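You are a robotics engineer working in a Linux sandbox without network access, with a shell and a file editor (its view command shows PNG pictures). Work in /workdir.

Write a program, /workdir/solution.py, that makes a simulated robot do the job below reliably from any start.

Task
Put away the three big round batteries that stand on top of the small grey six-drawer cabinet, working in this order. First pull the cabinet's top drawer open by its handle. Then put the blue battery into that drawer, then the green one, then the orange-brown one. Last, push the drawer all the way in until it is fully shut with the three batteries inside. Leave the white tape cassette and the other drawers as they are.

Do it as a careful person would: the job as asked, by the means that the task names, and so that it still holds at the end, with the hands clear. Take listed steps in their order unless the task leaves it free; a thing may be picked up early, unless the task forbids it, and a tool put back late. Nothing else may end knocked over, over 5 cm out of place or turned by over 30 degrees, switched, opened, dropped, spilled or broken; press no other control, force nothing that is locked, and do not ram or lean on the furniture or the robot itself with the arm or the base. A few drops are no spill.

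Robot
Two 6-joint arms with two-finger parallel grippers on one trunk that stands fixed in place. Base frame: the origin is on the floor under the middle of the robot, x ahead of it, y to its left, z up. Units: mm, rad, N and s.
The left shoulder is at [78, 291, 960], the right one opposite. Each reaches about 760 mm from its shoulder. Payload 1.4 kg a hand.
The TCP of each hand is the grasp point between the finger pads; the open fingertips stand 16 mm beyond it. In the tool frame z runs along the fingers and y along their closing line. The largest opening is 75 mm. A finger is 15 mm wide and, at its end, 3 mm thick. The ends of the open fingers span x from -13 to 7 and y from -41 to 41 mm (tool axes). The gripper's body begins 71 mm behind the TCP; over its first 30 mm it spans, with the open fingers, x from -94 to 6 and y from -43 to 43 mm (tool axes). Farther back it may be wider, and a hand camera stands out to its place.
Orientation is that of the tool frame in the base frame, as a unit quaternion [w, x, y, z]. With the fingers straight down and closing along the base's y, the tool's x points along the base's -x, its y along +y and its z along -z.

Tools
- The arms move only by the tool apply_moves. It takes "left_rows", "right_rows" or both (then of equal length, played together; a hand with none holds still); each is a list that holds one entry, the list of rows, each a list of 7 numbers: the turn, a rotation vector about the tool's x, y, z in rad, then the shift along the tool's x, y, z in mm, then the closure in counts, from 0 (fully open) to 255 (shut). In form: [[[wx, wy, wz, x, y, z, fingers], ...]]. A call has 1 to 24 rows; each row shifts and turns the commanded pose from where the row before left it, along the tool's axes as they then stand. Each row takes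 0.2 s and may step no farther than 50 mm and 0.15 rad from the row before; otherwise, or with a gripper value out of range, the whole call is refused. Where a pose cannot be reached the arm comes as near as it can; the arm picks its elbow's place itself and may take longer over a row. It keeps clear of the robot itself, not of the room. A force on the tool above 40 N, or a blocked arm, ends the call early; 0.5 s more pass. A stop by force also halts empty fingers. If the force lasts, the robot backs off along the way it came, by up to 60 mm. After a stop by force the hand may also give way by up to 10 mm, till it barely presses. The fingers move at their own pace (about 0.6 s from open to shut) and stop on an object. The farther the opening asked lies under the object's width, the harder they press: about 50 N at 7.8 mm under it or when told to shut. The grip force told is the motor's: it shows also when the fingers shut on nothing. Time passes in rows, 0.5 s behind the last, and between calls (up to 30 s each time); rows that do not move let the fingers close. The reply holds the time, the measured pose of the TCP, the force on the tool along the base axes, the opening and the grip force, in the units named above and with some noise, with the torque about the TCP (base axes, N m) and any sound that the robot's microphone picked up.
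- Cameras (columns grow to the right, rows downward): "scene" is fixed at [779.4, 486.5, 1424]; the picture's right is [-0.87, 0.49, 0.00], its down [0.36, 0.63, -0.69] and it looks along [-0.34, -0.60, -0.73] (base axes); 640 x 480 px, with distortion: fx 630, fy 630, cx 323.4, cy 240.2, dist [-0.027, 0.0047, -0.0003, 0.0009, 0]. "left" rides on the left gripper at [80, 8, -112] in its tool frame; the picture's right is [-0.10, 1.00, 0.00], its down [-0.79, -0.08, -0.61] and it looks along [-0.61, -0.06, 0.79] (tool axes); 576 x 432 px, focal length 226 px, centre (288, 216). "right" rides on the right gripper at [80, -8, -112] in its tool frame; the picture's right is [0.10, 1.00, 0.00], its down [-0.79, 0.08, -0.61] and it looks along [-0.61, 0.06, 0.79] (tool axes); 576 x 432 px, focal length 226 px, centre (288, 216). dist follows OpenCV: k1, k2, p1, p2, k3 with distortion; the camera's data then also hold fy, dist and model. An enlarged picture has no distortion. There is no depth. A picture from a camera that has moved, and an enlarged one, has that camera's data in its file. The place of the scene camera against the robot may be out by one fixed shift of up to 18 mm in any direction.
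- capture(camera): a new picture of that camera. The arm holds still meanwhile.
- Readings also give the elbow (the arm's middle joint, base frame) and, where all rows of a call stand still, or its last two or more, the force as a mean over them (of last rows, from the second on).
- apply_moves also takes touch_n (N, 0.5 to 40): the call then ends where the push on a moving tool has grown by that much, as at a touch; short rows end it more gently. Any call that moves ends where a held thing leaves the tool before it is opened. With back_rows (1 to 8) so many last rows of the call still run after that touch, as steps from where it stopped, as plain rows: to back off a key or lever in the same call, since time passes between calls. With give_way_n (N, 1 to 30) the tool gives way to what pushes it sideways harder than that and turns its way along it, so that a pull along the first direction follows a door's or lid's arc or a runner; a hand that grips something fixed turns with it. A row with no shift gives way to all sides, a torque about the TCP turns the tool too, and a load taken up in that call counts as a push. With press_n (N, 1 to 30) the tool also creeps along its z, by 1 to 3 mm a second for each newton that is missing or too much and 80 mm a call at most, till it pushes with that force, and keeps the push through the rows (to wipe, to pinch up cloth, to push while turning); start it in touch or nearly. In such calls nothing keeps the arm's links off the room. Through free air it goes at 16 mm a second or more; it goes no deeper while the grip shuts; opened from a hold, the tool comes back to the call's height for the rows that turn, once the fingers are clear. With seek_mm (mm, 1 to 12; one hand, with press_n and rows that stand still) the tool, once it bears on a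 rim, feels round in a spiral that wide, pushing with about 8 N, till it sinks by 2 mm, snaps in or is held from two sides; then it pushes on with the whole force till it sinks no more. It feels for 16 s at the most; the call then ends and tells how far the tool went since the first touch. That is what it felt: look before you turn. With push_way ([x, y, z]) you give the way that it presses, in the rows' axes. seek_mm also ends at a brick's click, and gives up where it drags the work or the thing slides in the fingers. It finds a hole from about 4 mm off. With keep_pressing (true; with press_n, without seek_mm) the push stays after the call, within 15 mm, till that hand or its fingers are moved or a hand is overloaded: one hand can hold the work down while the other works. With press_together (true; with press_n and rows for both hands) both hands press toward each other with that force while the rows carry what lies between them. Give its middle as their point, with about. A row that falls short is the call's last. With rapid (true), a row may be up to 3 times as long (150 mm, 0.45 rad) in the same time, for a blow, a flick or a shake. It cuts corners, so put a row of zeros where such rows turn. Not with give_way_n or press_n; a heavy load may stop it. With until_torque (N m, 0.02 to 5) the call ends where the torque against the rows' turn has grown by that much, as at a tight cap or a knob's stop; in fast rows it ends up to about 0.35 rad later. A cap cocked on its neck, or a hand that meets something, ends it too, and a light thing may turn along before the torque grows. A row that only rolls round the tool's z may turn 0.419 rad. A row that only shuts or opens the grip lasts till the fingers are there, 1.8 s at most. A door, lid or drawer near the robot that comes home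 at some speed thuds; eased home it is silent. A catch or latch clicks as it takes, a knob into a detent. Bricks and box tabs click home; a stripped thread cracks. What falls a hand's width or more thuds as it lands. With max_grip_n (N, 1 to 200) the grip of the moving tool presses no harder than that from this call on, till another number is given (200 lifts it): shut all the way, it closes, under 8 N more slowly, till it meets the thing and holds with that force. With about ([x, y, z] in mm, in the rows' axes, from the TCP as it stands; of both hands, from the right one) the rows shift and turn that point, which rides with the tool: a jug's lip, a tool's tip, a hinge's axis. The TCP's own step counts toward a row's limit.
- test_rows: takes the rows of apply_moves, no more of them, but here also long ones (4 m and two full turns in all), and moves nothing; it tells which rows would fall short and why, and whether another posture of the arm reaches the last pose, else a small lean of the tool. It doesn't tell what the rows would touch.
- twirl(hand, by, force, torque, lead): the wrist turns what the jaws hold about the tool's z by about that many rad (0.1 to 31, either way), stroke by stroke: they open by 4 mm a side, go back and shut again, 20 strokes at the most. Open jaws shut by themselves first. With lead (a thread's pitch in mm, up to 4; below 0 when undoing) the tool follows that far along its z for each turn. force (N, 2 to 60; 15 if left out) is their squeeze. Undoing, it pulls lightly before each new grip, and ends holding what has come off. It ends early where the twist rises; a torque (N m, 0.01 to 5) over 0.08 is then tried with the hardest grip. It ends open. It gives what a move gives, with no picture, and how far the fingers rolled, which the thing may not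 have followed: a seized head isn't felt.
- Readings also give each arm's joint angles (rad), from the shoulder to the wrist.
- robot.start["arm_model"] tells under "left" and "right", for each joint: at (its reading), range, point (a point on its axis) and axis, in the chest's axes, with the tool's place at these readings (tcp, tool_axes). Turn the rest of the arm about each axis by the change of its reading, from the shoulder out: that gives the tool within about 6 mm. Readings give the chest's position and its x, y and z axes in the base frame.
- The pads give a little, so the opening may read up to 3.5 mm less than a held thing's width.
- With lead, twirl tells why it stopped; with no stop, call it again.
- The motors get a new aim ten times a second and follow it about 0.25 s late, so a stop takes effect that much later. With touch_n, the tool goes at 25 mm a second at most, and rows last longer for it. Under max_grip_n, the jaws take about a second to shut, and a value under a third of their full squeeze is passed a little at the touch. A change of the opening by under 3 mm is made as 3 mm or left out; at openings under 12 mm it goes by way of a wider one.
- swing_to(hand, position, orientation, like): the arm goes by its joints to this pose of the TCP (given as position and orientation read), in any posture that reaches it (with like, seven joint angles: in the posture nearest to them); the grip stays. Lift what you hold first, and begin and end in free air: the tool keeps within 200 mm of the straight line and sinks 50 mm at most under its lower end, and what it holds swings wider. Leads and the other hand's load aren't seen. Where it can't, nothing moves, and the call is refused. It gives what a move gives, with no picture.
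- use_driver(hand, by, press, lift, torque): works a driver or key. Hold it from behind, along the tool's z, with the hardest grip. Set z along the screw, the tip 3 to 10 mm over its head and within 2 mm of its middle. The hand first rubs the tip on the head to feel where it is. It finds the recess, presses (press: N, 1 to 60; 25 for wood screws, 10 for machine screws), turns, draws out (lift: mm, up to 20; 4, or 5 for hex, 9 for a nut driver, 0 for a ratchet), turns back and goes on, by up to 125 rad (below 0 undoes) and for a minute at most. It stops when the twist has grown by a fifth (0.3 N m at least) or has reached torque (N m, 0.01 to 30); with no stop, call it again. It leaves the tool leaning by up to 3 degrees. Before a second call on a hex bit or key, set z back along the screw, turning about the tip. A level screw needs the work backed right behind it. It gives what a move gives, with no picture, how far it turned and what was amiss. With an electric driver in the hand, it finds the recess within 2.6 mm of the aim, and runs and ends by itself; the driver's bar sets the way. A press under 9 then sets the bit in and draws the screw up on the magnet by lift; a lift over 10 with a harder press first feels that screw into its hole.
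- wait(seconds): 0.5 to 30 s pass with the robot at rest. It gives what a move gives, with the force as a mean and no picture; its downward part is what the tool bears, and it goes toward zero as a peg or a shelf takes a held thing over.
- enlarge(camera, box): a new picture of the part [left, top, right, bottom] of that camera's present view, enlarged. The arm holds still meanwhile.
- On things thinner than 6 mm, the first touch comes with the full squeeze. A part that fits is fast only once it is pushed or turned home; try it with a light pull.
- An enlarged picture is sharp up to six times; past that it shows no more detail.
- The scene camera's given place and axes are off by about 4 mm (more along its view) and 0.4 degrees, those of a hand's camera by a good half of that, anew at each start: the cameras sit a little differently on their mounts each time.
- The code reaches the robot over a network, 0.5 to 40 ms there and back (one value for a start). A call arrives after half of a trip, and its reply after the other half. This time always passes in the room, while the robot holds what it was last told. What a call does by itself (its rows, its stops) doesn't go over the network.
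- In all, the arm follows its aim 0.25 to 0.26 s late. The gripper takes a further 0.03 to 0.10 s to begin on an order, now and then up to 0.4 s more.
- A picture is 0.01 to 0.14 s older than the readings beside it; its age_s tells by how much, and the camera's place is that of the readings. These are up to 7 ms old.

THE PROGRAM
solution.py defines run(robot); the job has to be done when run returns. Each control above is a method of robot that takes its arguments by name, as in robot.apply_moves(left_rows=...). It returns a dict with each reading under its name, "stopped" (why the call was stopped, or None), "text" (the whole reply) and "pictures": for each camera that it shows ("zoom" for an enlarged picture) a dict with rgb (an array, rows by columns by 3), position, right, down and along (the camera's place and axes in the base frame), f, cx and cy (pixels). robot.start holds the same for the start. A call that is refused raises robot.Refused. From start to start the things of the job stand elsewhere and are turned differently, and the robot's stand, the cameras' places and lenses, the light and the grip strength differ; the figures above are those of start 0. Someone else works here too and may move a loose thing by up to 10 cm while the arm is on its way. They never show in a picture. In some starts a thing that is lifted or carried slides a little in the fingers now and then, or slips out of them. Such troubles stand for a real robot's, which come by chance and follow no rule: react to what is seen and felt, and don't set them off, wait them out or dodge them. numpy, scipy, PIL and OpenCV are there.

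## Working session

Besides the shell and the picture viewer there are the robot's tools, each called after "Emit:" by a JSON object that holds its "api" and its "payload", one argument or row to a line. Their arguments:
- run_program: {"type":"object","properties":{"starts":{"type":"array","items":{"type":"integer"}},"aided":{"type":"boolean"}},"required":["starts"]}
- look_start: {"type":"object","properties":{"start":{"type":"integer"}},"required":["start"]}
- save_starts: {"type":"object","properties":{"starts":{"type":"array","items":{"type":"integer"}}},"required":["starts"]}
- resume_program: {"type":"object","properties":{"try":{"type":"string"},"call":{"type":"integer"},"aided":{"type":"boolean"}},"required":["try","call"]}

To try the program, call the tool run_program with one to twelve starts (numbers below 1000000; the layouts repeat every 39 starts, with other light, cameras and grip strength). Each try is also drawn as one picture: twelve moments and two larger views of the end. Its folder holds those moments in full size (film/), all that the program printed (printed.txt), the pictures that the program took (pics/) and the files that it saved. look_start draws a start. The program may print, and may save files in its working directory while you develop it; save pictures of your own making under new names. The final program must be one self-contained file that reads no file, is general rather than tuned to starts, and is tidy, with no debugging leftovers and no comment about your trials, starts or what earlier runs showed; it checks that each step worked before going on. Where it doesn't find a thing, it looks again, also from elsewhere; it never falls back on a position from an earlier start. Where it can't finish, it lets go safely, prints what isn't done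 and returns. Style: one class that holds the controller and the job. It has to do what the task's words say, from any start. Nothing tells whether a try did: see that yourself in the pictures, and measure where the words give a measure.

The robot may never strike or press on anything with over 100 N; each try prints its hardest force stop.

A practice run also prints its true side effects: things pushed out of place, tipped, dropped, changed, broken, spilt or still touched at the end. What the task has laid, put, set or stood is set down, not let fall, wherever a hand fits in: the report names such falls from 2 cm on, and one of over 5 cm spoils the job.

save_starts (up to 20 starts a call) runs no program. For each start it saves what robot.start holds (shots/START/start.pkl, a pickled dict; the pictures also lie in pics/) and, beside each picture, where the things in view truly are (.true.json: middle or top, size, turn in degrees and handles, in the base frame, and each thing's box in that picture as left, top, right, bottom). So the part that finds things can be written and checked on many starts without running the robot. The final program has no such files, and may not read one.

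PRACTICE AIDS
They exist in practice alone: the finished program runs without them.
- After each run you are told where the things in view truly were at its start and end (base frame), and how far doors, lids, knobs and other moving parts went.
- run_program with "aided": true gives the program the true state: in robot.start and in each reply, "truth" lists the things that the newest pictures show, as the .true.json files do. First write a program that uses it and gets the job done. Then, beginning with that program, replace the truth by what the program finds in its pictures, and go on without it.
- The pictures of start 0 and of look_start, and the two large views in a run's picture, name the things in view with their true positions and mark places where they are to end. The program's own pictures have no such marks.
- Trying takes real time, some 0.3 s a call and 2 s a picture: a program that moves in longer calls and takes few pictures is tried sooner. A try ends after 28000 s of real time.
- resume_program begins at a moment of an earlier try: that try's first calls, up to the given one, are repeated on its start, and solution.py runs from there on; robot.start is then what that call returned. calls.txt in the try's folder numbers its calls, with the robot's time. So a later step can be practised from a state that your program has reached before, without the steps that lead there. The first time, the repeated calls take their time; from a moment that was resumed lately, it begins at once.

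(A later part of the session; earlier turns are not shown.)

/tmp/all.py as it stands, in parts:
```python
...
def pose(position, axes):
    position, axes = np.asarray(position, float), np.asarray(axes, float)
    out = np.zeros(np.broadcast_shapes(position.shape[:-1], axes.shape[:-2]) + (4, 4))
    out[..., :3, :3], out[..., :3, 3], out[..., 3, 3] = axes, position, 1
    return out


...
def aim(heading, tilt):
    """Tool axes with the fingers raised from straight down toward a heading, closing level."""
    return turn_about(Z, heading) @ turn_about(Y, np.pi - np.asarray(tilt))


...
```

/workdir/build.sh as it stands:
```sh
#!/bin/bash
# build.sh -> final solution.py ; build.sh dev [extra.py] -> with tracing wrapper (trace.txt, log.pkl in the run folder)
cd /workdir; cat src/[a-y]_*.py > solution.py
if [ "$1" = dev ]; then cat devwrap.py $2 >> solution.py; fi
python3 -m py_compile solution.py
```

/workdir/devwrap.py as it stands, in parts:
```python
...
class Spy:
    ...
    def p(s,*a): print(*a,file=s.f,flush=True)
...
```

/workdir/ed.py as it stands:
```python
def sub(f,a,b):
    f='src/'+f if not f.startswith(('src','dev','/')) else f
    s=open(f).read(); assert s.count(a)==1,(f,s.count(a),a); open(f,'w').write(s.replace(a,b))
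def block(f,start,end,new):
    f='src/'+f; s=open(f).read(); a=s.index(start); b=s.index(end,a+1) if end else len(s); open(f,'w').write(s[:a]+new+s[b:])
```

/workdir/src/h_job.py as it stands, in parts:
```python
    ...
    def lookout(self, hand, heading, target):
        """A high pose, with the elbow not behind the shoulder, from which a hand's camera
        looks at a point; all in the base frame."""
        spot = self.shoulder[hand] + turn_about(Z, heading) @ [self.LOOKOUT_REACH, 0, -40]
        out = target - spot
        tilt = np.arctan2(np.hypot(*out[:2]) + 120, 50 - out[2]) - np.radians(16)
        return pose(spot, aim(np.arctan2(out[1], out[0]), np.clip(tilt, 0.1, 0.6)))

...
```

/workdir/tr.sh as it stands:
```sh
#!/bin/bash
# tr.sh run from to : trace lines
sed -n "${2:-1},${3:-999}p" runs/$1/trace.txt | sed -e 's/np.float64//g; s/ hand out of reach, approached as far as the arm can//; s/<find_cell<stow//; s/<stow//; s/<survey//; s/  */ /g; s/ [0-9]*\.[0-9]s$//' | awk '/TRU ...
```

Emit:
{"api": "run_program", "payload": {
  "starts": [18,28,9,26,29,6,12,38],
  "aided": true
}}

```text
start 18: the program ran to its end; ended at 170 s after 170 calls; force stops 0; side effects: none; picture: runs/011_start18/film.png
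truly, at the start (base frame, mm): top manuals cabinet drawer middle [598.0, -120.0, 537.0], slid to 0.0 (shut 0.0, open 315.0); d cell middle [592.0, -79.0, 650.0], turned 54.0 degrees; d cell middle [707.0, 2.0, 650.0], turned -141.0 degrees; d cell middle [563.0, 5.0, 650.0], turned -93.0 degrees; dehumidifier power button middle [512.0, -565.0, 920.0], slid to -0.0 (shut 0.0, open 4.0); furnace service switch middle [375.0, 448.0, 780.0], turned to 50.0 degrees (shut 0.0, open 50.0)
truly, at the end (base frame, mm): top manuals cabinet drawer middle [598.0, -120.0, 537.0], slid to 0.0 (shut 0.0, open 315.0); d cell middle [616.0, -126.0, 545.0], turned -93.0 degrees; d cell middle [575.0, -145.0, 545.0], turned -117.0 degrees; dehumidifier power button middle [512.0, -565.0, 920.0], slid to -0.0 (shut 0.0, open 4.0); furnace service switch middle [375.0, 448.0, 780.0], turned to 50.0 degrees (shut 0.0, open 50.0); furnace burner door middle [198.0, 493.0, 1160.0], turned to 0.0 degrees (shut 0.0, open 100.0)
truly, parts that move: top manuals cabinet drawer slides from 0 (shut) to 315 (open) mm: 0 at the start, 0 to 190.3 on the way, 0 at the end; dehumidifier power button slides from 0 (shut) to 4 (open) mm: -0 at the start, -0 to -0 on the way, -0 at the end; furnace service switch turns from 0 (shut) to 50 (open) degrees: 50 at the start, 50 to 50 on the way, 50 at the end; furnace burner door turns from 0 (shut) to 100 (open) degrees: 0 at the start, 0 to 0 on the way, 0 at the end; second manuals cabinet drawer slides from 0 (shut) to 315 (open) mm: 0 at the start, 0 to 0 on the way, 0 at the end; third manuals cabinet drawer slides from 0 (shut) to 315 (open) mm: 0 at the start, 0 to 0 on the way, 0 at the end; fourth manuals cabinet drawer slides from 0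 (shut) to 315 (open) mm: 0 at the start, 0 to 0 on the way, 0 at the end; fifth manuals cabinet drawer slides from 0 (shut) to 315 (open) mm: 0 at the start, 0 to 0 on the way, 0 at the end
The drawer is 190 mm open.
The blue battery is in the drawer.
The green battery is in the drawer.
The orange-brown battery is in the drawer.
The drawer is shut.

start 28: the program ran to its end; ended at 162 s after 171 calls; force stops 0; side effects: none; picture: runs/011_start28/film.png
truly, at the start (base frame, mm): top manuals cabinet drawer middle [648.0, -70.0, 537.0], slid to 0.0 (shut 0.0, open 315.0); d cell middle [575.0, -186.0, 650.0], turned -60.0 degrees; d cell middle [604.0, -21.0, 650.0], turned -75.0 degrees; d cell middle [595.0, 51.0, 650.0], turned -92.0 degrees; dehumidifier power button middle [562.0, -515.0, 920.0], slid to -0.0 (shut 0.0, open 4.0)
truly, at the end (base frame, mm): top manuals cabinet drawer middle [648.0, -70.0, 537.0], slid to 0.0 (shut 0.0, open 315.0); d cell middle [738.0, -107.0, 545.0], turned -137.0 degrees; d cell middle [645.0, -87.0, 545.0], turned -155.0 degrees; dehumidifier power button middle [562.0, -515.0, 920.0], slid to -0.0 (shut 0.0, open 4.0); furnace service switch middle [425.0, 498.0, 780.0], turned to 50.0 degrees (shut 0.0, open 50.0); furnace burner door middle [248.0, 543.0, 1160.0], turned to 0.0 degrees (shut 0.0, open 100.0)
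truly, parts that move: top manuals cabinet drawer slides from 0 (shut) to 315 (open) mm: 0 at the start, 0 to 245.6 on the way, 0 at the end; dehumidifier power button slides from 0 (shut) to 4 (open) mm: -0 at the start, -0 to -0 on the way, -0 at the end; furnace burner door turns from 0 (shut) to 100 (open) degrees: 0 at the start, 0 to 0 on the way, 0 at the end; second manuals cabinet drawer slides from 0 (shut) to 315 (open) mm: 0 at the start, 0 to 0 on the way, 0 at the end; third manuals cabinet drawer slides from 0 (shut) to 315 (open) mm: 0 at the start, 0 to 0 on the way, 0 at the end; fourth manuals cabinet drawer slides from 0 (shut) to 315 (open) mm: 0 at the start, 0 to 0 on the way, 0 at the end; fifth manuals cabinet drawer slides from 0 (shut) to 315 (open) mm: 0 at the start, 0 to 0 on the way, 0 at the end; furnace service switch turns from 0 (shut) to 50 (open) degrees: 50 at the start, 50 to 50 on the way, 50 at the end
The drawer is 246 mm open.
The blue battery is in the drawer.
The green battery is in the drawer.
The orange-brown battery is in the drawer.
The drawer is shut.

start 9: the program ran to its end; ended at 40 s after 37 calls; force stops 0; side effects: none; picture: runs/011_start9/film.png
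truly, at the start (base frame, mm): top manuals cabinet drawer middle [543.0, 444.0, 537.0], slid to 0.0 (shut 0.0, open 315.0); d cell middle [573.0, 502.0, 650.0], turned 136.0 degrees; d cell middle [532.0, 551.0, 650.0], turned -142.0 degrees; d cell middle [489.0, 506.0, 650.0], turned 44.0 degrees; new label tape cassette middle [635.0, 581.0, 630.0], turned 135.0 degrees
truly, at the end (base frame, mm): top manuals cabinet drawer middle [369.0, 270.0, 537.0], slid to 245.3 (shut 0.0, open 315.0); d cell middle [573.0, 502.0, 650.0], turned 136.0 degrees; top manuals cabinet drawer inside top [421.0, 322.0, 516.0], turned -45.0 degrees; d cell middle [532.0, 551.0, 650.0], turned -142.0 degrees; d cell middle [489.0, 506.0, 650.0], turned 44.0 degrees; furnace service switch middle [-16.0, 688.0, 780.0], turned to 50.0 degrees (shut 0.0, open 50.0)
truly, parts that move: top manuals cabinet drawer slides from 0 (shut) to 315 (open) mm: 0 at the start, 0 to 245.3 on the way, 245.3 at the end; furnace service switch turns from 0 (shut) to 50 (open) degrees: 50 at the start, 50 to 50 on the way, 50 at the end; second manuals cabinet drawer slides from 0 (shut) to 315 (open) mm: 0 at the start, 0 to 0 on the way, 0 at the end; third manuals cabinet drawer slides from 0 (shut) to 315 (open) mm: 0 at the start, 0 to 0 on the way, 0 at the end; fourth manuals cabinet drawer slides from 0 (shut) to 315 (open) mm: 0 at the start, 0 to 0 on the way, 0 at the end; fifth manuals cabinet drawer slides from 0 (shut) to 315 (open) mm: 0 at the start, 0 to 0 on the way, 0 at the end
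Stopped, because the left arm was stopped: row 11 (row 11: joint 6 at its end (1 is at the shoulder); short by 29.0 mm and 0.052 rad). Not done: open the top drawer; put the blue battery in; put the green battery in; put the orange-brown battery in; shut the drawer.

start 26: the program ran to its end; ended at 38 s after 37 calls; force stops 0; side effects: none; picture: runs/011_start26/film.png
truly, at the start (base frame, mm): top manuals cabinet drawer middle [507.0, 338.0, 537.0], slid to 0.0 (shut 0.0, open 315.0); d cell middle [633.0, 329.0, 650.0], turned 18.0 degrees; d cell middle [713.0, 385.0, 650.0], turned 8.0 degrees; d cell middle [489.0, 376.0, 650.0], turned -89.0 degrees
truly, at the end (base frame, mm): top manuals cabinet drawer middle [336.0, 166.0, 537.0], slid to 243.2 (shut 0.0, open 315.0); d cell middle [633.0, 329.0, 650.0], turned 18.0 degrees; top manuals cabinet drawer inside top [387.0, 218.0, 516.0], turned -45.0 degrees; d cell middle [713.0, 385.0, 650.0], turned 8.0 degrees; d cell middle [489.0, 376.0, 650.0], turned -89.0 degrees; furnace service switch middle [-52.0, 582.0, 780.0], turned to 50.0 degrees (shut 0.0, open 50.0); dehumidifier power button middle [761.0, -38.0, 920.0], slid to -0.0 (shut 0.0, open 4.0)
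truly, parts that move: top manuals cabinet drawer slides from 0 (shut) to 315 (open) mm: 0 at the start, 0 to 243.2 on the way, 243.2 at the end; furnace service switch turns from 0 (shut) to 50 (open) degrees: 50 at the start, 50 to 50 on the way, 50 at the end; dehumidifier power button slides from 0 (shut) to 4 (open) mm: -0 at the start, -0 to -0 on the way, -0 at the end; second manuals cabinet drawer slides from 0 (shut) to 315 (open) mm: 0 at the start, 0 to 0 on the way, 0 at the end; third manuals cabinet drawer slides from 0 (shut) to 315 (open) mm: 0 at the start, 0 to 0 on the way, 0 at the end; fourth manuals cabinet drawer slides from 0 (shut) to 315 (open) mm: 0 at the start, 0 to 0 on the way, 0 at the end; fifth manuals cabinet drawer slides from 0 (shut) to 315 (open) mm: 0 at the start, 0 to 0 on the way, 0 at the end
Stopped, because the left arm was stopped: row 13 (row 13: joint 6 at its end (1 is at the shoulder); short by 37.0 mm and 0.087 rad). Not done: open the top drawer; put the blue battery in; put the green battery in; put the orange-brown battery in; shut the drawer.

start 29: the program ran to its end; ended at 165 s after 174 calls; force stops 0; side effects: none; picture: runs/011_start29/film.png
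truly, at the start (base frame, mm): top manuals cabinet drawer middle [598.0, -120.0, 537.0], slid to 0.0 (shut 0.0, open 315.0); d cell middle [623.0, -240.0, 650.0], turned 51.0 degrees; d cell middle [737.0, -90.0, 650.0], turned 114.0 degrees; d cell middle [675.0, -41.0, 650.0], turned -24.0 degrees; dehumidifier power button middle [512.0, -565.0, 920.0], slid to -0.0 (shut 0.0, open 4.0); dehumidifier cord middle [781.0, -400.0, 684.0]
truly, at the end (base frame, mm): top manuals cabinet drawer middle [598.0, -120.0, 537.0], slid to 0.0 (shut 0.0, open 315.0); d cell middle [609.0, -125.0, 545.0], turned 143.0 degrees; d cell middle [593.0, -155.0, 545.0], turned 26.0 degrees; furnace burner door middle [198.0, 493.0, 1160.0], turned to 0.0 degrees (shut 0.0, open 100.0)
truly, parts that move: top manuals cabinet drawer slides from 0 (shut) to 315 (open) mm: 0 at the start, 0 to 190 on the way, 0 at the end; dehumidifier power button slides from 0 (shut) to 4 (open) mm: -0 at the start, -0 to -0 on the way, -0 at the end; second manuals cabinet drawer slides from 0 (shut) to 315 (open) mm: 0 at the start, 0 to 0 on the way, 0 at the end; third manuals cabinet drawer slides from 0 (shut) to 315 (open) mm: 0 at the start, 0 to 0 on the way, 0 at the end; fourth manuals cabinet drawer slides from 0 (shut) to 315 (open) mm: 0 at the start, 0 to 0 on the way, 0 at the end; fifth manuals cabinet drawer slides from 0 (shut) to 315 (open) mm: 0 at the start, 0 to 0 on the way, 0 at the end; furnace service switch turns from 0 (shut) to 50 (open) degrees: 50 at the start, 50 to 50 on the way, 50 at the end; furnace burner door turns from 0 (shut) to 100 (open) degrees: 0 at the start, 0 to 0 on the way, 0 at the end
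The drawer is 194 mm open.
The blue battery is in the drawer.
The green battery is in the drawer.
The orange-brown battery is in the drawer.
The drawer is shut.

start 6: the program ran to its end; ended at 166 s after 173 calls; force stops 0; side effects: none; picture: runs/011_start6/film.png
truly, at the start (base frame, mm): top manuals cabinet drawer middle [748.0, 30.0, 537.0], slid to 0.0 (shut 0.0, open 315.0); d cell middle [656.0, -28.0, 650.0], turned 150.0 degrees; d cell middle [727.0, -1.0, 650.0], turned -89.0 degrees; d cell middle [675.0, 150.0, 650.0], turned 21.0 degrees; dehumidifier power button middle [662.0, -415.0, 920.0], slid to -0.0 (shut 0.0, open 4.0)
truly, at the end (base frame, mm): top manuals cabinet drawer middle [748.0, 30.0, 537.0], slid to 0.0 (shut 0.0, open 315.0); d cell middle [788.0, -7.0, 545.0], turned -148.0 degrees; d cell middle [765.0, 59.0, 545.0], turned -43.0 degrees; dehumidifier power button middle [662.0, -415.0, 920.0], slid to -0.0 (shut 0.0, open 4.0); furnace service switch middle [525.0, 598.0, 780.0], turned to 50.0 degrees (shut 0.0, open 50.0); furnace burner door middle [348.0, 643.0, 1160.0], turned to 0.0 degrees (shut 0.0, open 100.0); humidity dial middle [655.0, -620.0, 912.0], turned to 70.0 degrees (shut 0.0, open 140.0)
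truly, parts that move: top manuals cabinet drawer slides from 0 (shut) to 315 (open) mm: 0 at the start, 0 to 241.2 on the way, 0 at the end; dehumidifier power button slides from 0 (shut) to 4 (open) mm: -0 at the start, -0 to -0 on the way, -0 at the end; furnace burner door turns from 0 (shut) to 100 (open) degrees: 0 at the start, 0 to 0 on the way, 0 at the end; second manuals cabinet drawer slides from 0 (shut) to 315 (open) mm: 0 at the start, 0 to 0 on the way, 0 at the end; third manuals cabinet drawer slides from 0 (shut) to 315 (open) mm: 0 at the start, 0 to 0 on the way, 0 at the end; humidity dial turns from 0 (shut) to 140 (open) degrees: 70 at the start, 70 to 70 on the way, 70 at the end; fourth manuals cabinet drawer slides from 0 (shut) to 315 (open) mm: 0 at the start, 0 to 0 on the way, 0 at the end; fifth manuals cabinet drawer slides from 0 (shut) to 315 (open) mm: 0 at the start, 0 to 0 on the way, 0 at the end
The drawer is 250 mm open.
The blue battery is in the drawer.
The green battery is in the drawer.
The orange-brown battery is in the drawer.
The drawer is shut.

start 12: the program ran to its end; ended at 40 s after 37 calls; force stops 0; side effects: none; picture: runs/011_start12/film.png
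truly, at the start (base frame, mm): top manuals cabinet drawer middle [578.0, 338.0, 537.0], slid to 0.0 (shut 0.0, open 315.0); d cell middle [663.0, 367.0, 650.0], turned 34.0 degrees; d cell middle [606.0, 523.0, 650.0], turned -116.0 degrees; d cell middle [555.0, 477.0, 650.0], turned -60.0 degrees
truly, at the end (base frame, mm): top manuals cabinet drawer middle [409.0, 168.0, 537.0], slid to 239.6 (shut 0.0, open 315.0); d cell middle [663.0, 367.0, 650.0], turned 34.0 degrees; top manuals cabinet drawer inside top [461.0, 220.0, 516.0], turned -45.0 degrees; d cell middle [606.0, 523.0, 650.0], turned -116.0 degrees; d cell middle [555.0, 477.0, 650.0], turned -60.0 degrees; new label tape cassette middle [668.0, 478.0, 630.0], turned 135.0 degrees
truly, parts that move: top manuals cabinet drawer slides from 0 (shut) to 315 (open) mm: 0 at the start, 0 to 239.6 on the way, 239.6 at the end; second manuals cabinet drawer slides from 0 (shut) to 315 (open) mm: 0 at the start, 0 to 0 on the way, 0 at the end; third manuals cabinet drawer slides from 0 (shut) to 315 (open) mm: 0 at the start, 0 to 0 on the way, 0 at the end; fourth manuals cabinet drawer slides from 0 (shut) to 315 (open) mm: 0 at the start, 0 to 0 on the way, 0 at the end; fifth manuals cabinet drawer slides from 0 (shut) to 315 (open) mm: 0 at the start, 0 to 0 on the way, 0 at the end
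Stopped, because the left arm was stopped: row 13 (row 13: joint 6 at its end (1 is at the shoulder); short by 17.0 mm and 0.035 rad). Not done: open the top drawer; put the blue battery in; put the green battery in; put the orange-brown battery in; shut the drawer.

start 38: the program ran to its end; ended at 155 s after 160 calls; force stops 0; side effects: none; picture: runs/011_start38/film.png
truly, at the start (base frame, mm): top manuals cabinet drawer middle [698.0, 30.0, 537.0], slid to 0.0 (shut 0.0, open 315.0); d cell middle [643.0, -82.0, 650.0], turned -109.0 degrees; d cell middle [745.0, -75.0, 650.0], turned 70.0 degrees; d cell middle [614.0, 129.0, 650.0], turned -118.0 degrees; dehumidifier power button middle [612.0, -415.0, 920.0], slid to -0.0 (shut 0.0, open 4.0)
truly, at the end (base frame, mm): top manuals cabinet drawer middle [698.0, 30.0, 537.0], slid to 0.0 (shut 0.0, open 315.0); d cell middle [757.0, 77.0, 545.0], turned -90.0 degrees; d cell middle [758.0, 25.0, 545.0], turned 127.0 degrees; d cell middle [685.0, 60.0, 545.0], turned 178.0 degrees; furnace service switch middle [475.0, 598.0, 780.0], turned to 50.0 degrees (shut 0.0, open 50.0); furnace burner door middle [298.0, 643.0, 1160.0], turned to 0.0 degrees (shut 0.0, open 100.0)
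truly, parts that move: top manuals cabinet drawer slides from 0 (shut) to 315 (open) mm: 0 at the start, 0 to 240.3 on the way, 0 at the end; dehumidifier power button slides from 0 (shut) to 4 (open) mm: -0 at the start, -0 to -0 on the way, -0 at the end; furnace service switch turns from 0 (shut) to 50 (open) degrees: 50 at the start, 50 to 50 on the way, 50 at the end; furnace burner door turns from 0 (shut) to 100 (open) degrees: 0 at the start, 0 to 0 on the way, 0 at the end; second manuals cabinet drawer slides from 0 (shut) to 315 (open) mm: 0 at the start, 0 to 0 on the way, 0 at the end; third manuals cabinet drawer slides from 0 (shut) to 315 (open) mm: 0 at the start, 0 to 0 on the way, 0 at the end; fourth manuals cabinet drawer slides from 0 (shut) to 315 (open) mm: 0 at the start, 0 to 0 on the way, 0 at the end; fifth manuals cabinet drawer slides from 0 (shut) to 315 (open) mm: 0 at the start, 0 to 0 on the way, 0 at the end
The drawer is 240 mm open.
The blue battery is in the drawer.
The green battery is in the drawer.
The orange-brown battery is in the drawer.
The drawer is shut.
```

```bash
cd /workdir; python3 - <<'E'
from ed import *
sub('h_job.py','''        return pose(spot, aim(np.arctan2(out[1], out[0]), np.clip(tilt, 0.1, 0.6)))''','''        twist = (np.arctan2(out[1], out[0]) - heading + np.pi) % (2 * np.pi) - np.pi
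        return pose(spot, aim(heading + np.clip(twist, -0.9, 0.9), np.clip(tilt, 0.1, 0.6)))''')
E
cat > chk.py <<'E'
import sys,glob,re,numpy as np
for d in sorted(glob.glob(f'runs/{sys.argv[1]}*'),key=lambda p:int(p.split('start')[1].split('_')[0])):
    T=open(d+'/trace.txt').read().split('\n'); o=[]; last=None; sl=0; first=None; picks=[]; weak=0; fmax=0
    for l in T:
        if 'TRUTH' in l:
            t=eval(l[l.index('{'):]); c=t.get('cells'); sl=t.get('slide',0)
            if c:
                first=first or c
                if last and len(c)==len(last)==3:
                    for k,(a,b) in enumerate(zip(last,c)):
                        if abs(b[3]-a[3])>8: o.append(f'{l.split()[1]}:{"bgo"[k]} tilt {b}')
                        elif np.abs(np.subtract(a,b)[:3]).max()>8 and not re.search('put|set_down|shut',prev): o.append(f'{l.split()[1]}:{"bgo"[k]} moved {a[:3]}->{b[:3]}')
                last=c
            continue
        if l[:1].isdigit():
            prev=l; m=re.search(r' w [\d.]+ (.*)',l)
            if m and m.group(1).strip() not in('heard: click',): o.append(l.split()[0]+':'+l.split()[4][:18]+' '+re.sub('.* hand out of reach.*?\(','',m.group(1))[:70])
            m=re.search(r'F \[(.*?)\]',l)
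            if m: fmax=max(fmax,np.linalg.norm([float(x) for x in m.group(1).split()]))
            if 'grip<pick' in l: picks.append(pp)
        if '> plan_pick' in l:
            m=re.search(r'(\w)\w+ \[.*az (\S+) tilt (\S+) \(np.float64\((.*?)\), (\d+)',l); pp=f'{m[1]}{m[3]}'+('' if float(m[4])==16 else f'b{float(m[4]):.0f}')+('' if m[5]=='75' else 'n') if m else None
        if '> calibrate' in l and l.split()[4]=='0' and int(l.split()[2])>5: weak+=1
        if re.search(r'> (close_look|still_held) False|> (plan_\w+) None|Traceback',l): o.append(prev.split()[0]+':'+' '.join(l.split()[1:3]))
        if '> measure_slide' in l and (abs(float(l.split()[2].replace('None','0'))-sl)>3): o.append(f'slide {l.split()[2]} vs {sl}')
    ok=last and len(last)==3 and all(c[2]<560 and c[2]>525 for c in last) and sl<1
    print(d[5:],'OK' if ok else f'?? {sl} {last}',picks,f'weak{weak} F{fmax:.0f}',*o[:12],sep=' | ')
E
python3 chk.py 011; ./build.sh dev
```

```text
011_start6 | OK | ['r44', 'r66b9', 'l38'] | weak2 F20 | 48:b moved (26, -58, 650)->(42, -107, 650) | 48:close_look False
011_start9 | ?? 245.3 [(181, 20, 650, 0), (186, 83, 650, 0), (124, 82, 650, 0)] | [] | weak0 F7 | 37:move<travel<park<s row 11: joint 6 at its end (1 is at the shoulder); short by 29.0 mm an
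011_start12 | ?? 239.6 [(198, -39, 650, 0), (268, 112, 650, 0), (200, 115, 650, 0)] | [] | weak0 F21 | 37:move<travel<park<s row 13: joint 6 at its end (1 is at the shoulder); short by 17.0 mm an
011_start18 | OK | ['r25', 'r63b9', 'r32'] | weak1 F18 | 34:shift<leave_handle row 4: the arm would meet the robot's body; short by 9.0 mm and 0.0 ra
011_start26 | ?? 243.2 [(200, -95, 650, 0), (297, -112, 650, 0), (132, 40, 650, 0)] | [] | weak0 F19 | 37:move<travel<park<s row 13: joint 6 at its end (1 is at the shoulder); short by 37.0 mm an
011_start28 | OK | ['r18', 'r38', 'l38'] | weak1 F24
011_start29 | OK | ['r25', 'r63b9n', 'r49'] | weak1 F18 | slide 181.0 vs 186.2
011_start38 | OK | ['r38', 'r66b9', 'l32'] | weak1 F23/workdir/chk.py:17: SyntaxWarning: invalid escape sequence '\('
  if m and m.group(1).strip() not in('heard: click',): o.append(l.split()[0]+':'+l.split()[4][:18]+' '+re.sub('.* hand out of reach.*?\(','',m.group(1))[:70])
```

Emit:
{"api": "run_program", "payload": {
  "starts": [9,26,12,15,4,5,7,8,10,11],
  "aided": true
}}

```text
start 9: the program ran to its end; ended at 174 s after 169 calls; force stops 0; side effects: none; picture: runs/012_start9/film.png
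truly, at the start (base frame, mm): top manuals cabinet drawer middle [543.0, 444.0, 537.0], slid to 0.0 (shut 0.0, open 315.0); d cell middle [573.0, 502.0, 650.0], turned 136.0 degrees; d cell middle [532.0, 551.0, 650.0], turned -142.0 degrees; d cell middle [489.0, 506.0, 650.0], turned 44.0 degrees; new label tape cassette middle [635.0, 581.0, 630.0], turned 135.0 degrees
truly, at the end (base frame, mm): top manuals cabinet drawer middle [543.0, 444.0, 537.0], slid to 0.0 (shut 0.0, open 315.0); d cell middle [619.0, 434.0, 545.0], turned 92.0 degrees; d cell middle [535.0, 510.0, 545.0], turned 150.0 degrees; d cell middle [569.0, 425.0, 545.0], turned 32.0 degrees; furnace service switch middle [-16.0, 688.0, 780.0], turned to 50.0 degrees (shut 0.0, open 50.0)
truly, parts that move: top manuals cabinet drawer slides from 0 (shut) to 315 (open) mm: 0 at the start, 0 to 245.8 on the way, 0 at the end; furnace service switch turns from 0 (shut) to 50 (open) degrees: 50 at the start, 50 to 50 on the way, 50 at the end; second manuals cabinet drawer slides from 0 (shut) to 315 (open) mm: 0 at the start, 0 to 0 on the way, 0 at the end; third manuals cabinet drawer slides from 0 (shut) to 315 (open) mm: 0 at the start, 0 to 0 on the way, 0 at the end; fourth manuals cabinet drawer slides from 0 (shut) to 315 (open) mm: 0 at the start, 0 to 0 on the way, 0 at the end; fifth manuals cabinet drawer slides from 0 (shut) to 315 (open) mm: 0 at the start, 0 to 0 on the way, 0 at the end
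The drawer is 245 mm open.
The blue battery is in the drawer.
The green battery is in the drawer.
The orange-brown battery is in the drawer.
The drawer is shut.

start 26: the program ran to its end; ended at 170 s after 169 calls; force stops 0; side effects: none; picture: runs/012_start26/film.png
truly, at the start (base frame, mm): top manuals cabinet drawer middle [507.0, 338.0, 537.0], slid to 0.0 (shut 0.0, open 315.0); d cell middle [633.0, 329.0, 650.0], turned 18.0 degrees; d cell middle [713.0, 385.0, 650.0], turned 8.0 degrees; d cell middle [489.0, 376.0, 650.0], turned -89.0 degrees
truly, at the end (base frame, mm): top manuals cabinet drawer middle [507.0, 338.0, 537.0], slid to 0.0 (shut 0.0, open 315.0); d cell middle [506.0, 401.0, 545.0], turned -21.0 degrees; d cell middle [605.0, 354.0, 545.0], turned 4.0 degrees; d cell middle [548.0, 298.0, 545.0], turned -145.0 degrees; furnace service switch middle [-52.0, 582.0, 780.0], turned to 50.0 degrees (shut 0.0, open 50.0); dehumidifier power button middle [761.0, -38.0, 920.0], slid to -0.0 (shut 0.0, open 4.0)
truly, parts that move: top manuals cabinet drawer slides from 0 (shut) to 315 (open) mm: 0 at the start, 0 to 243.5 on the way, 0 at the end; furnace service switch turns from 0 (shut) to 50 (open) degrees: 50 at the start, 50 to 50 on the way, 50 at the end; dehumidifier power button slides from 0 (shut) to 4 (open) mm: -0 at the start, -0 to -0 on the way, -0 at the end; second manuals cabinet drawer slides from 0 (shut) to 315 (open) mm: 0 at the start, 0 to 0 on the way, 0 at the end; third manuals cabinet drawer slides from 0 (shut) to 315 (open) mm: 0 at the start, 0 to 0 on the way, 0 at the end; fourth manuals cabinet drawer slides from 0 (shut) to 315 (open) mm: 0 at the start, 0 to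 0 on the way, 0 at the end; fifth manuals cabinet drawer slides from 0 (shut) to 315 (open) mm: 0 at the start, 0 to 0 on the way, 0 at the end
The drawer is 243 mm open.
The blue battery is in the drawer.
The green battery is in the drawer.
The orange-brown battery is in the drawer.
The drawer is shut.

start 12: the program ran to its end; ended at 166 s after 157 calls; force stops 0; side effects: none; picture: runs/012_start12/film.png
truly, at the start (base frame, mm): top manuals cabinet drawer middle [578.0, 338.0, 537.0], slid to 0.0 (shut 0.0, open 315.0); d cell middle [663.0, 367.0, 650.0], turned 34.0 degrees; d cell middle [606.0, 523.0, 650.0], turned -116.0 degrees; d cell middle [555.0, 477.0, 650.0], turned -60.0 degrees
truly, at the end (base frame, mm): top manuals cabinet drawer middle [578.0, 338.0, 537.0], slid to 0.0 (shut 0.0, open 315.0); d cell middle [654.0, 347.0, 545.0], turned 41.0 degrees; d cell middle [584.0, 391.0, 545.0], turned -158.0 degrees; d cell middle [590.0, 311.0, 545.0], turned -56.0 degrees; new label tape cassette middle [668.0, 478.0, 630.0], turned 135.0 degrees
truly, parts that move: top manuals cabinet drawer slides from 0 (shut) to 315 (open) mm: 0 at the start, 0 to 239.3 on the way, 0 at the end; second manuals cabinet drawer slides from 0 (shut) to 315 (open) mm: 0 at the start, 0 to 0 on the way, 0 at the end; third manuals cabinet drawer slides from 0 (shut) to 315 (open) mm: 0 at the start, 0 to 0 on the way, 0 at the end; fourth manuals cabinet drawer slides from 0 (shut) to 315 (open) mm: 0 at the start, 0 to 0 on the way, 0 at the end; fifth manuals cabinet drawer slides from 0 (shut) to 315 (open) mm: 0 at the start, 0 to 0 on the way, 0 at the end; dehumidifier power button slides from 0 (shut) to 4 (open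) mm: -0 at the start, -0 to -0 on the way, -0 at the end
The drawer is 240 mm open.
The blue battery is in the drawer.
The green battery is in the drawer.
The orange-brown battery is in the drawer.
The drawer is shut.

start 15: the program ran to its end; ended at 164 s after 169 calls; force stops 0; side effects: none; picture: runs/012_start15/film.png
truly, at the start (base frame, mm): top manuals cabinet drawer middle [543.0, 444.0, 537.0], slid to 0.0 (shut 0.0, open 315.0); d cell middle [650.0, 426.0, 650.0], turned -42.0 degrees; d cell middle [519.0, 539.0, 650.0], turned 63.0 degrees; d cell middle [501.0, 400.0, 650.0], turned -3.0 degrees
truly, at the end (base frame, mm): top manuals cabinet drawer middle [543.0, 444.0, 537.0], slid to 0.0 (shut 0.0, open 315.0); d cell middle [620.0, 435.0, 545.0], turned -95.0 degrees; d cell middle [543.0, 513.0, 545.0], turned -5.0 degrees; d cell middle [575.0, 428.0, 545.0], turned -7.0 degrees; furnace service switch middle [-16.0, 688.0, 780.0], turned to 50.0 degrees (shut 0.0, open 50.0)
truly, parts that move: top manuals cabinet drawer slides from 0 (shut) to 315 (open) mm: 0 at the start, 0 to 246.1 on the way, 0 at the end; second manuals cabinet drawer slides from 0 (shut) to 315 (open) mm: 0 at the start, 0 to 0 on the way, 0 at the end; third manuals cabinet drawer slides from 0 (shut) to 315 (open) mm: 0 at the start, 0 to 0 on the way, 0 at the end; fourth manuals cabinet drawer slides from 0 (shut) to 315 (open) mm: 0 at the start, 0 to 0 on the way, 0 at the end; fifth manuals cabinet drawer slides from 0 (shut) to 315 (open) mm: 0 at the start, 0 to 0 on the way, 0 at the end; furnace service switch turns from 0 (shut) to 50 (open) degrees: 50 at the start, 50 to 50 on the way, 50 at the end; dehumidifier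 power button slides from 0 (shut) to 4 (open) mm: -0 at the start, -0 to -0 on the way, -0 at the end
The drawer is 246 mm open.
The blue battery is in the drawer.
The green battery is in the drawer.
The orange-brown battery is in the drawer.
The drawer is shut.

start 4: the program ran to its end; ended at 159 s after 159 calls; force stops 0; side effects: none; picture: runs/012_start4/film.png
truly, at the start (base frame, mm): top manuals cabinet drawer middle [698.0, -70.0, 537.0], slid to 0.0 (shut 0.0, open 315.0); d cell middle [686.0, -143.0, 650.0], turned 17.0 degrees; d cell middle [688.0, -67.0, 650.0], turned 143.0 degrees; d cell middle [595.0, -109.0, 650.0], turned -177.0 degrees; dehumidifier power button middle [612.0, -515.0, 920.0], slid to -0.0 (shut 0.0, open 4.0)
truly, at the end (base frame, mm): top manuals cabinet drawer middle [698.0, -70.0, 537.0], slid to 0.0 (shut 0.0, open 315.0); d cell middle [730.0, -90.0, 545.0], turned -141.0 degrees; furnace service switch middle [475.0, 498.0, 780.0], turned to 50.0 degrees (shut 0.0, open 50.0); furnace burner door middle [298.0, 543.0, 1160.0], turned to 0.0 degrees (shut 0.0, open 100.0)
truly, parts that move: top manuals cabinet drawer slides from 0 (shut) to 315 (open) mm: 0 at the start, 0 to 242.2 on the way, 0 at the end; dehumidifier power button slides from 0 (shut) to 4 (open) mm: -0 at the start, -0 to -0 on the way, -0 at the end; furnace burner door turns from 0 (shut) to 100 (open) degrees: 0 at the start, 0 to 0 on the way, 0 at the end; second manuals cabinet drawer slides from 0 (shut) to 315 (open) mm: 0 at the start, 0 to 0 on the way, 0 at the end; third manuals cabinet drawer slides from 0 (shut) to 315 (open) mm: 0 at the start, 0 to 0 on the way, 0 at the end; fourth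 manuals cabinet drawer slides from 0 (shut) to 315 (open) mm: 0 at the start, 0 to 0 on the way, 0 at the end; fifth manuals cabinet drawer slides from 0 (shut) to 315 (open) mm: 0 at the start, 0 to 0 on the way, 0 at the end; furnace service switch turns from 0 (shut) to 50 (open) degrees: 50 at the start, 50 to 50 on the way, 50 at the end
The drawer is 242 mm open.
The blue battery is in the drawer.
The green battery is in the drawer.
The orange-brown battery is in the drawer.
The drawer is shut.

start 5: the program ran to its end; ended at 160 s after 167 calls; force stops 0; side effects: none; picture: runs/012_start5/film.png
truly, at the start (base frame, mm): top manuals cabinet drawer middle [648.0, -20.0, 537.0], slid to 0.0 (shut 0.0, open 315.0); d cell middle [558.0, -90.0, 650.0], turned 136.0 degrees; d cell middle [625.0, -103.0, 650.0], turned 65.0 degrees; d cell middle [580.0, 94.0, 650.0], turned 145.0 degrees
truly, at the end (base frame, mm): top manuals cabinet drawer middle [648.0, -20.0, 537.0], slid to 0.0 (shut 0.0, open 315.0); d cell middle [687.0, -69.0, 545.0], turned -168.0 degrees; d cell middle [686.0, 43.0, 545.0], turned 128.0 degrees; d cell middle [618.0, -65.0, 545.0], turned 156.0 degrees; furnace service switch middle [425.0, 548.0, 780.0], turned to 50.0 degrees (shut 0.0, open 50.0); furnace burner door middle [248.0, 593.0, 1160.0], turned to 0.0 degrees (shut 0.0, open 100.0)
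truly, parts that move: top manuals cabinet drawer slides from 0 (shut) to 315 (open) mm: 0 at the start, 0 to 233.7 on the way, 0 at the end; furnace service switch turns from 0 (shut) to 50 (open) degrees: 50 at the start, 50 to 50 on the way, 50 at the end; second manuals cabinet drawer slides from 0 (shut) to 315 (open) mm: 0 at the start, 0 to 0 on the way, 0 at the end; third manuals cabinet drawer slides from 0 (shut) to 315 (open) mm: 0 at the start, 0 to 0 on the way, 0 at the end; fourth manuals cabinet drawer slides from 0 (shut) to 315 (open) mm: 0 at the start, 0 to 0 on the way, 0 at the end; fifth manuals cabinet drawer slides from 0 (shut) to 315 (open) mm: 0 at the start, 0 to 0 on the way, 0 at the end; furnace burner door turns from 0 (shut) to 100 (open) degrees: 0 at the start, 0 to 0 on the way, 0 at the end
The drawer is 232 mm open.
The blue battery is in the drawer.
The green battery is in the drawer.
The orange-brown battery is in the drawer.
The drawer is shut.

start 7: the program ran to its end; ended at 161 s after 167 calls; force stops 0; side effects: none; picture: runs/012_start7/film.png
truly, at the start (base frame, mm): top manuals cabinet drawer middle [648.0, -70.0, 537.0], slid to 0.0 (shut 0.0, open 315.0); d cell middle [685.0, -49.0, 650.0], turned 162.0 degrees; d cell middle [638.0, -165.0, 650.0], turned -44.0 degrees; d cell middle [555.0, -43.0, 650.0], turned 92.0 degrees; dehumidifier power button middle [562.0, -515.0, 920.0], slid to -0.0 (shut 0.0, open 4.0)
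truly, at the end (base frame, mm): top manuals cabinet drawer middle [648.0, -70.0, 537.0], slid to 0.0 (shut 0.0, open 315.0); d cell middle [681.0, -104.0, 545.0], turned 8.0 degrees; d cell middle [634.0, -22.0, 545.0], turned 153.0 degrees; dehumidifier power button middle [562.0, -515.0, 920.0], slid to -0.0 (shut 0.0, open 4.0); humidity dial middle [555.0, -720.0, 912.0], turned to 70.0 degrees (shut 0.0, open 140.0); furnace burner door middle [248.0, 543.0, 1160.0], turned to 0.0 degrees (shut 0.0, open 100.0)
truly, parts that move: top manuals cabinet drawer slides from 0 (shut) to 315 (open) mm: 0 at the start, 0 to 225.6 on the way, 0 at the end; dehumidifier power button slides from 0 (shut) to 4 (open) mm: -0 at the start, -0 to -0 on the way, -0 at the end; furnace burner door turns from 0 (shut) to 100 (open) degrees: 0 at the start, 0 to 0 on the way, 0 at the end; humidity dial turns from 0 (shut) to 140 (open) degrees: 70 at the start, 70 to 70 on the way, 70 at the end; second manuals cabinet drawer slides from 0 (shut) to 315 (open) mm: 0 at the start, 0 to 0 on the way, 0 at the end; third manuals cabinet drawer slides from 0 (shut) to 315 (open) mm: 0 at the start, 0 to 0 on the way, 0 at the end; fourth manuals cabinet drawer slides from 0 (shut) to 315 (open) mm: 0 at the start, 0 to 0 on the way, 0 at the end; fifth manuals cabinet drawer slides from 0 (shut) to 315 (open) mm: 0 at the start, 0 to 0 on the way, 0 at the end
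The drawer is 225 mm open.
The blue battery is in the drawer.
The green battery is in the drawer.
The orange-brown battery is in the drawer.
The drawer is shut.

start 8: the program ran to its end; ended at 192 s after 191 calls; force stops 0; side effects: none; picture: runs/012_start8/film.png
truly, at the start (base frame, mm): top manuals cabinet drawer middle [698.0, 30.0, 537.0], slid to 0.0 (shut 0.0, open 315.0); d cell middle [710.0, -65.0, 650.0], turned -7.0 degrees; d cell middle [624.0, 32.0, 650.0], turned 112.0 degrees; d cell middle [724.0, 58.0, 650.0], turned -40.0 degrees; dehumidifier power button middle [612.0, -415.0, 920.0], slid to -0.0 (shut 0.0, open 4.0)
truly, at the end (base frame, mm): top manuals cabinet drawer middle [698.0, 30.0, 537.0], slid to 0.0 (shut 0.0, open 315.0); d cell middle [760.0, 23.0, 545.0], turned 59.0 degrees; d cell middle [716.0, 65.0, 545.0], turned 63.0 degrees; d cell middle [688.0, -19.0, 545.0], turned -142.0 degrees; furnace burner door middle [298.0, 643.0, 1160.0], turned to 0.0 degrees (shut 0.0, open 100.0)
truly, parts that move: top manuals cabinet drawer slides from 0 (shut) to 315 (open) mm: 0 at the start, 0 to 239.9 on the way, 0 at the end; dehumidifier power button slides from 0 (shut) to 4 (open) mm: -0 at the start, -0 to -0 on the way, -0 at the end; second manuals cabinet drawer slides from 0 (shut) to 315 (open) mm: 0 at the start, 0 to 0 on the way, 0 at the end; third manuals cabinet drawer slides from 0 (shut) to 315 (open) mm: 0 at the start, 0 to 0 on the way, 0 at the end; fourth manuals cabinet drawer slides from 0 (shut) to 315 (open) mm: 0 at the start, 0 to 0 on the way, 0 at the end; fifth manuals cabinet drawer slides from 0 (shut) to 315 (open) mm: 0 at the start, 0 to 0 on the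 way, 0 at the end; furnace service switch turns from 0 (shut) to 50 (open) degrees: 50 at the start, 50 to 50 on the way, 50 at the end; furnace burner door turns from 0 (shut) to 100 (open) degrees: 0 at the start, 0 to 0 on the way, 0 at the end
The drawer is 240 mm open.
The blue battery is in the drawer.
The green battery is in the drawer.
The orange-brown battery is in the drawer.
The drawer is shut.

start 10: the program ran to its end; ended at 240 s after 251 calls; force stops 0; side effects: none; picture: runs/012_start10/film.png
truly, at the start (base frame, mm): top manuals cabinet drawer middle [698.0, 30.0, 537.0], slid to 0.0 (shut 0.0, open 315.0); d cell middle [705.0, 6.0, 650.0], turned 174.0 degrees; d cell middle [758.0, -67.0, 650.0], turned 51.0 degrees; d cell middle [634.0, 66.0, 650.0], turned -134.0 degrees; dehumidifier power button middle [612.0, -415.0, 920.0], slid to -0.0 (shut 0.0, open 4.0)
truly, at the end (base frame, mm): top manuals cabinet drawer middle [698.0, 30.0, 537.0], slid to 0.0 (shut 0.0, open 315.0); d cell middle [764.0, 23.0, 545.0], turned 130.0 degrees; d cell middle [716.0, 13.0, 545.0], turned 113.0 degrees; d cell middle [735.0, 61.0, 545.0], turned 169.0 degrees; dehumidifier power button middle [612.0, -415.0, 920.0], slid to -0.0 (shut 0.0, open 4.0); furnace service switch middle [475.0, 598.0, 780.0], turned to 50.0 degrees (shut 0.0, open 50.0); furnace burner door middle [298.0, 643.0, 1160.0], turned to 0.0 degrees (shut 0.0, open 100.0)
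truly, parts that move: top manuals cabinet drawer slides from 0 (shut) to 315 (open) mm: 0 at the start, 0 to 245 on the way, 0 at the end; dehumidifier power button slides from 0 (shut) to 4 (open) mm: -0 at the start, -0 to -0 on the way, -0 at the end; furnace burner door turns from 0 (shut) to 100 (open) degrees: 0 at the start, 0 to 0 on the way, 0 at the end; second manuals cabinet drawer slides from 0 (shut) to 315 (open) mm: 0 at the start, 0 to 0 on the way, 0 at the end; third manuals cabinet drawer slides from 0 (shut) to 315 (open) mm: 0 at the start, 0 to 0 on the way, 0 at the end; fourth manuals cabinet drawer slides from 0 (shut) to 315 (open) mm: 0 at the start, 0 to 0 on the way, 0 at the end; fifth manuals cabinet drawer slides from 0 (shut) to 315 (open) mm: 0 at the start, 0 to 0 on the way, 0 at the end; furnace service switch turns from 0 (shut) to 50 (open) degrees: 50 at the start, 50 to 50 on the way, 50 at the end
The drawer is 0 mm open.
The drawer is 244 mm open.
The blue battery is in the drawer.
The green battery is in the drawer.
The orange-brown battery is in the drawer.
The drawer is shut.

start 11: the program ran to its end; ended at 206 s after 218 calls; force stops 0; side effects: none; picture: runs/012_start11/film.png
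truly, at the start (base frame, mm): top manuals cabinet drawer middle [648.0, -70.0, 537.0], slid to 0.0 (shut 0.0, open 315.0); d cell middle [666.0, -43.0, 650.0], turned -78.0 degrees; d cell middle [637.0, 41.0, 650.0], turned -146.0 degrees; d cell middle [751.0, -75.0, 650.0], turned -161.0 degrees; dehumidifier power button middle [562.0, -515.0, 920.0], slid to -0.0 (shut 0.0, open 4.0)
truly, at the end (base frame, mm): top manuals cabinet drawer middle [417.0, -70.0, 537.0], slid to 230.5 (shut 0.0, open 315.0); d cell middle [482.0, -25.0, 545.0], turned -69.0 degrees; top manuals cabinet drawer inside top [491.0, -70.0, 516.0], turned -90.0 degrees; d cell middle [410.0, -31.0, 545.0], turned 156.0 degrees; d cell middle [751.0, -75.0, 650.0], turned -161.0 degrees; new label tape cassette middle [876.0, -70.0, 630.0], turned 90.0 degrees; second manuals cabinet drawer middle [648.0, -70.0, 441.0], slid to 0.0 (shut 0.0, open 315.0); dehumidifier plug middle [906.0, -280.0, 800.0], turned -90.0 degrees; dehumidifier cord middle [831.0, -350.0, 684.0]; third manuals cabinet drawer middle [648.0, -70.0, 345.0], slid to 0.0 (shut 0.0, open 315.0); furnace burner door middle [248.0, 543.0, 1160.0], turned to 0.0 degrees (shut 0.0, open 100.0)
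truly, parts that move: top manuals cabinet drawer slides from 0 (shut) to 315 (open) mm: 0 at the start, 0 to 230.5 on the way, 230.5 at the end; dehumidifier power button slides from 0 (shut) to 4 (open) mm: -0 at the start, -0 to -0 on the way, -0 at the end; furnace burner door turns from 0 (shut) to 100 (open) degrees: 0 at the start, 0 to 0 on the way, 0 at the end; second manuals cabinet drawer slides from 0 (shut) to 315 (open) mm: 0 at the start, 0 to 0 on the way, 0 at the end; third manuals cabinet drawer slides from 0 (shut) to 315 (open) mm: 0 at the start, 0 to 0 on the way, 0 at the end; fourth manuals cabinet drawer slides from 0 (shut) to 315 (open) mm: 0 at the start, 0 to 0 on the way, 0 at the end; fifth manuals cabinet drawer slides from 0 (shut) to 315 (open) mm: 0 at the start, 0 to 0 on the way, 0 at the end; furnace service switch turns from 0 (shut) to 50 (open) degrees: 50 at the start, 50 to 50 on the way, 50 at the end
The drawer is 231 mm open.
The blue battery is in the drawer.
The green battery is in the drawer.
Stopped, because the orange-brown battery could not be put away. Not done: put the orange-brown battery in; shut the drawer.
```

```bash
cd /workdir; sed -i "s/re.sub('.\* hand/re.sub(r'.* hand/" chk.py; mkdir -p ckpt/02; cp src/* ckpt/02; python3 chk.py 012; ./tr.sh 012_start11 | grep -v calibrate | awk '/plan_pick/{n++} n>=5' | head -24;  ./tr.sh 012_start10 | grep -v calibrate | sed -n 8,26p
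```

```text
012_start4 | OK | ['r49', 'r54', 'r25'] | weak1 F18
012_start5 | OK | ['r18', 'r32', 'l25'] | weak1 F18
012_start7 | OK | ['r59', 'r38', 'r25'] | weak1 F23
012_start8 | OK | ['r59', 'l38', 'l66b9', 'l32'] | weak1 F31
012_start9 | OK | ['l25', 'l18', 'l18'] | weak1 F16 | 109:o moved (124, 82, 650)->(96, 36, 650) | 111:o moved (96, 36, 650)->(80, 8, 650) | 109:close_look False
012_start10 | OK | ['l59', 'r66b9', 'r66b9', 'r66b4', 'r66b4', 'r66b4', 'r66b4', 'r66b9', 'l38'] | weak4 F19
012_start11 | ?? 230.5 [(-48, 45, 545, 0), (-120, 39, 545, 0), (221, -5, 650, 0)] | ['r54', 'l44'] | weak0 F20 | 119:close_look False | 133:close_look False | 147:close_look False | 161:close_look False | 175:close_look False | 189:close_look False | 203:close_look False | 217:close_look False
012_start12 | OK | ['l38', 'l32', 'l18'] | weak1 F23
012_start15 | OK | ['l25', 'l18', 'l18'] | weak1 F31 | 27:shift<leave_handle row 3: the arm would meet the robot's body; short by 15.0 mm and 0.0 r | 28:shift<park<survey< row 1: the arm would meet the robot's body; short by 24.0 mm and 0.0 r | 29:shift<park<survey< row 1: the arm would meet the robot's body; short by 26.0 mm and 0.0 r | 30:shift<park<survey< row 1: the arm would meet the robot's body; short by 26.0 mm and 0.0 r | 48:b moved (181, -88, 650)->(137, -60, 650)
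012_start26 | OK | ['l32', 'l54', 'l18'] | weak1 F18 | 112:o moved (132, 40, 650)->(87, 66, 650)
 > plan_pick right [204.8 -9.8 677.8] az 14 tilt 68 ((0.0), 75.0)
114 109.7 r 12 move<travel<pick [179.7 -16. 780.3] F [-12 -4 4] w 74.8
115 110.5 r 1 move<pick [179.9 -15.9 745.2] F [ 0 -2 0] w 74.8
 > note_things b[-48.9 43.6 546.2] g[-121.9 36.4 546.2] o[222.1 -3.4 651.2] cass [347.8 0.4 640. ]
 > close_look True [217.8 -4.7 651.2]
 > plan_pick right [203.4 -8.3 679. ] az 14 tilt 68 ((0.0), 75.0)
119 113.4 r 6 move<pick [195.9 -11.1 670.5] F [-5 -2 3] w 74.8
 > close_look False [217.8 -4.7 651.2]
121 114.8 r 4 shift<park [196.6 -10.8 761.6] F [ 6 2 -5] w 74.8
123 118.0 r 13 move<travel<park [-127.3 -289.3 927.3] F [-1 1 -3] w 74.8
 > note_things b[-48.6 45.5 546.3] g[-121.3 38.1 546.2] o[220.1 -6.3 650. ] cass [346.8 -0. 640. ]
 > plan_pick right [203.9 -10.2 678.6] az 14 tilt 68 ((-2.0), 75.0)
128 123.0 r 12 move<travel<pick [179. -15.5 780.7] F [-12 -5 4] w 74.8
129 123.7 r 1 move<pick [178. -16.8 746.3] F [-11 -3 5] w 74.8
 > note_things b[-49.1 43.6 546.1] g[-121.9 36.6 546.2] o[222.8 -3.9 650.6] cass [347.9 0.4 640. ]
 > close_look True [218.3 -5.3 650.6]
 > plan_pick right [203.9 -8.9 678.4] az 14 tilt 68 ((0.0), 75.0)
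133 126.6 r 6 move<pick [199.4 -10. 675.9] F [-4 -1 2] w 74.8
 > close_look False [218.3 -5.3 650.6]
135 127.9 r 3 shift<park [201. -10.2 768.2] F [ 3 1 -2] w 74.8
137 131.1 r 13 move<travel<park [-129.5 -288.8 927.3] F [ 0 1 -2] w 74.8
 > note_things b[-48.4 45.5 546.2] g[-121.3 38.4 546.2] o[220.1 -6.4 650. ] cass [346.8 -0. 640. ]
 > plan_pick right [203.9 -10.3 678.6] az 14 tilt 68 ((-2.0), 75.0)
142 136.2 r 12 move<travel<pick [179.8 -15.3 780.9] F [-12 -5 4] w 74.8
 > plan_handle left [90. 0.] 270.0
16 15.7 l 10 move<travel<take_handle<open_drawer [-71.6 -0.1 749.8] F [-5 6 2] w 40.0
18 17.7 l 6 move<take_handle<open_drawer [-62.3 0.1 595.9] F [-6 6 6] w 40.0
20 19.3 l 4 shift<take_handle<open_drawer [-37.7 -1.8 554.9] F [-8 6 7] w 40.0
21 20.0 l 1 settle<take_handle<open_drawer [-41. 0.6 551.1] F [ 1 -2 -1] w 40.0
22 20.7 l 1 settle<take_handle<open_drawer [-42.5 1.1 550.6] F [1 0 0] w 40.0
23 21.5 l 1 settle<take_handle<open_drawer [-46.8 3. 546.7] F [-3 1 1] w 40.0
24 22.2 l 1 leave_handle<take_handle<open_drawer [-47.9 4.5 545.8] F [-1 2 1] w 40.0
25 23.7 l 4 grip<leave_handle<take_handle<open_drawer [-47.5 4. 546.3] F [ 0 1 -1] w 36.0
26 25.0 l 4 shift<leave_handle<take_handle<open_drawer [-69. 6.4 580.8] F [ 1 0 -1] w 36.0
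 TRUTH 26 {'slide': 0.3, 'cells': [(125, -24, 650, 0), (178, -97, 650, 0), (54, 36, 650, 0)]}
27 26.7 l 6 shift<leave_handle<take_handle<open_drawer [-72.6 -0.5 761.8] F [ 1 -1 0] w 36.0
29 29.2 l 10 move<travel<park<open_drawer [-174.2 293.4 914.5] F [-2 -2 -2] w 75.0
31 30.2 r 2 move<travel<park<open_drawer [-174.9 -286.2 917.1] F [-3 2 -2] w 75.0
 > measure_slide None
 > plan_handle left [90. 0.] 270.0
38 34.0 l 10 move<travel<take_handle<open_drawer [-72.8 -0.1 750.8] F [-6 6 3] w 40.0
40 36.1 l 6 move<take_handle<open_drawer [-61. 0.1 595.7] F [-7 5 6] w 40.0
42 37.6 l 4 shift<take_handle<open_drawer [-39. -2. 554.3] F [-6 6 6] w 40.0
```

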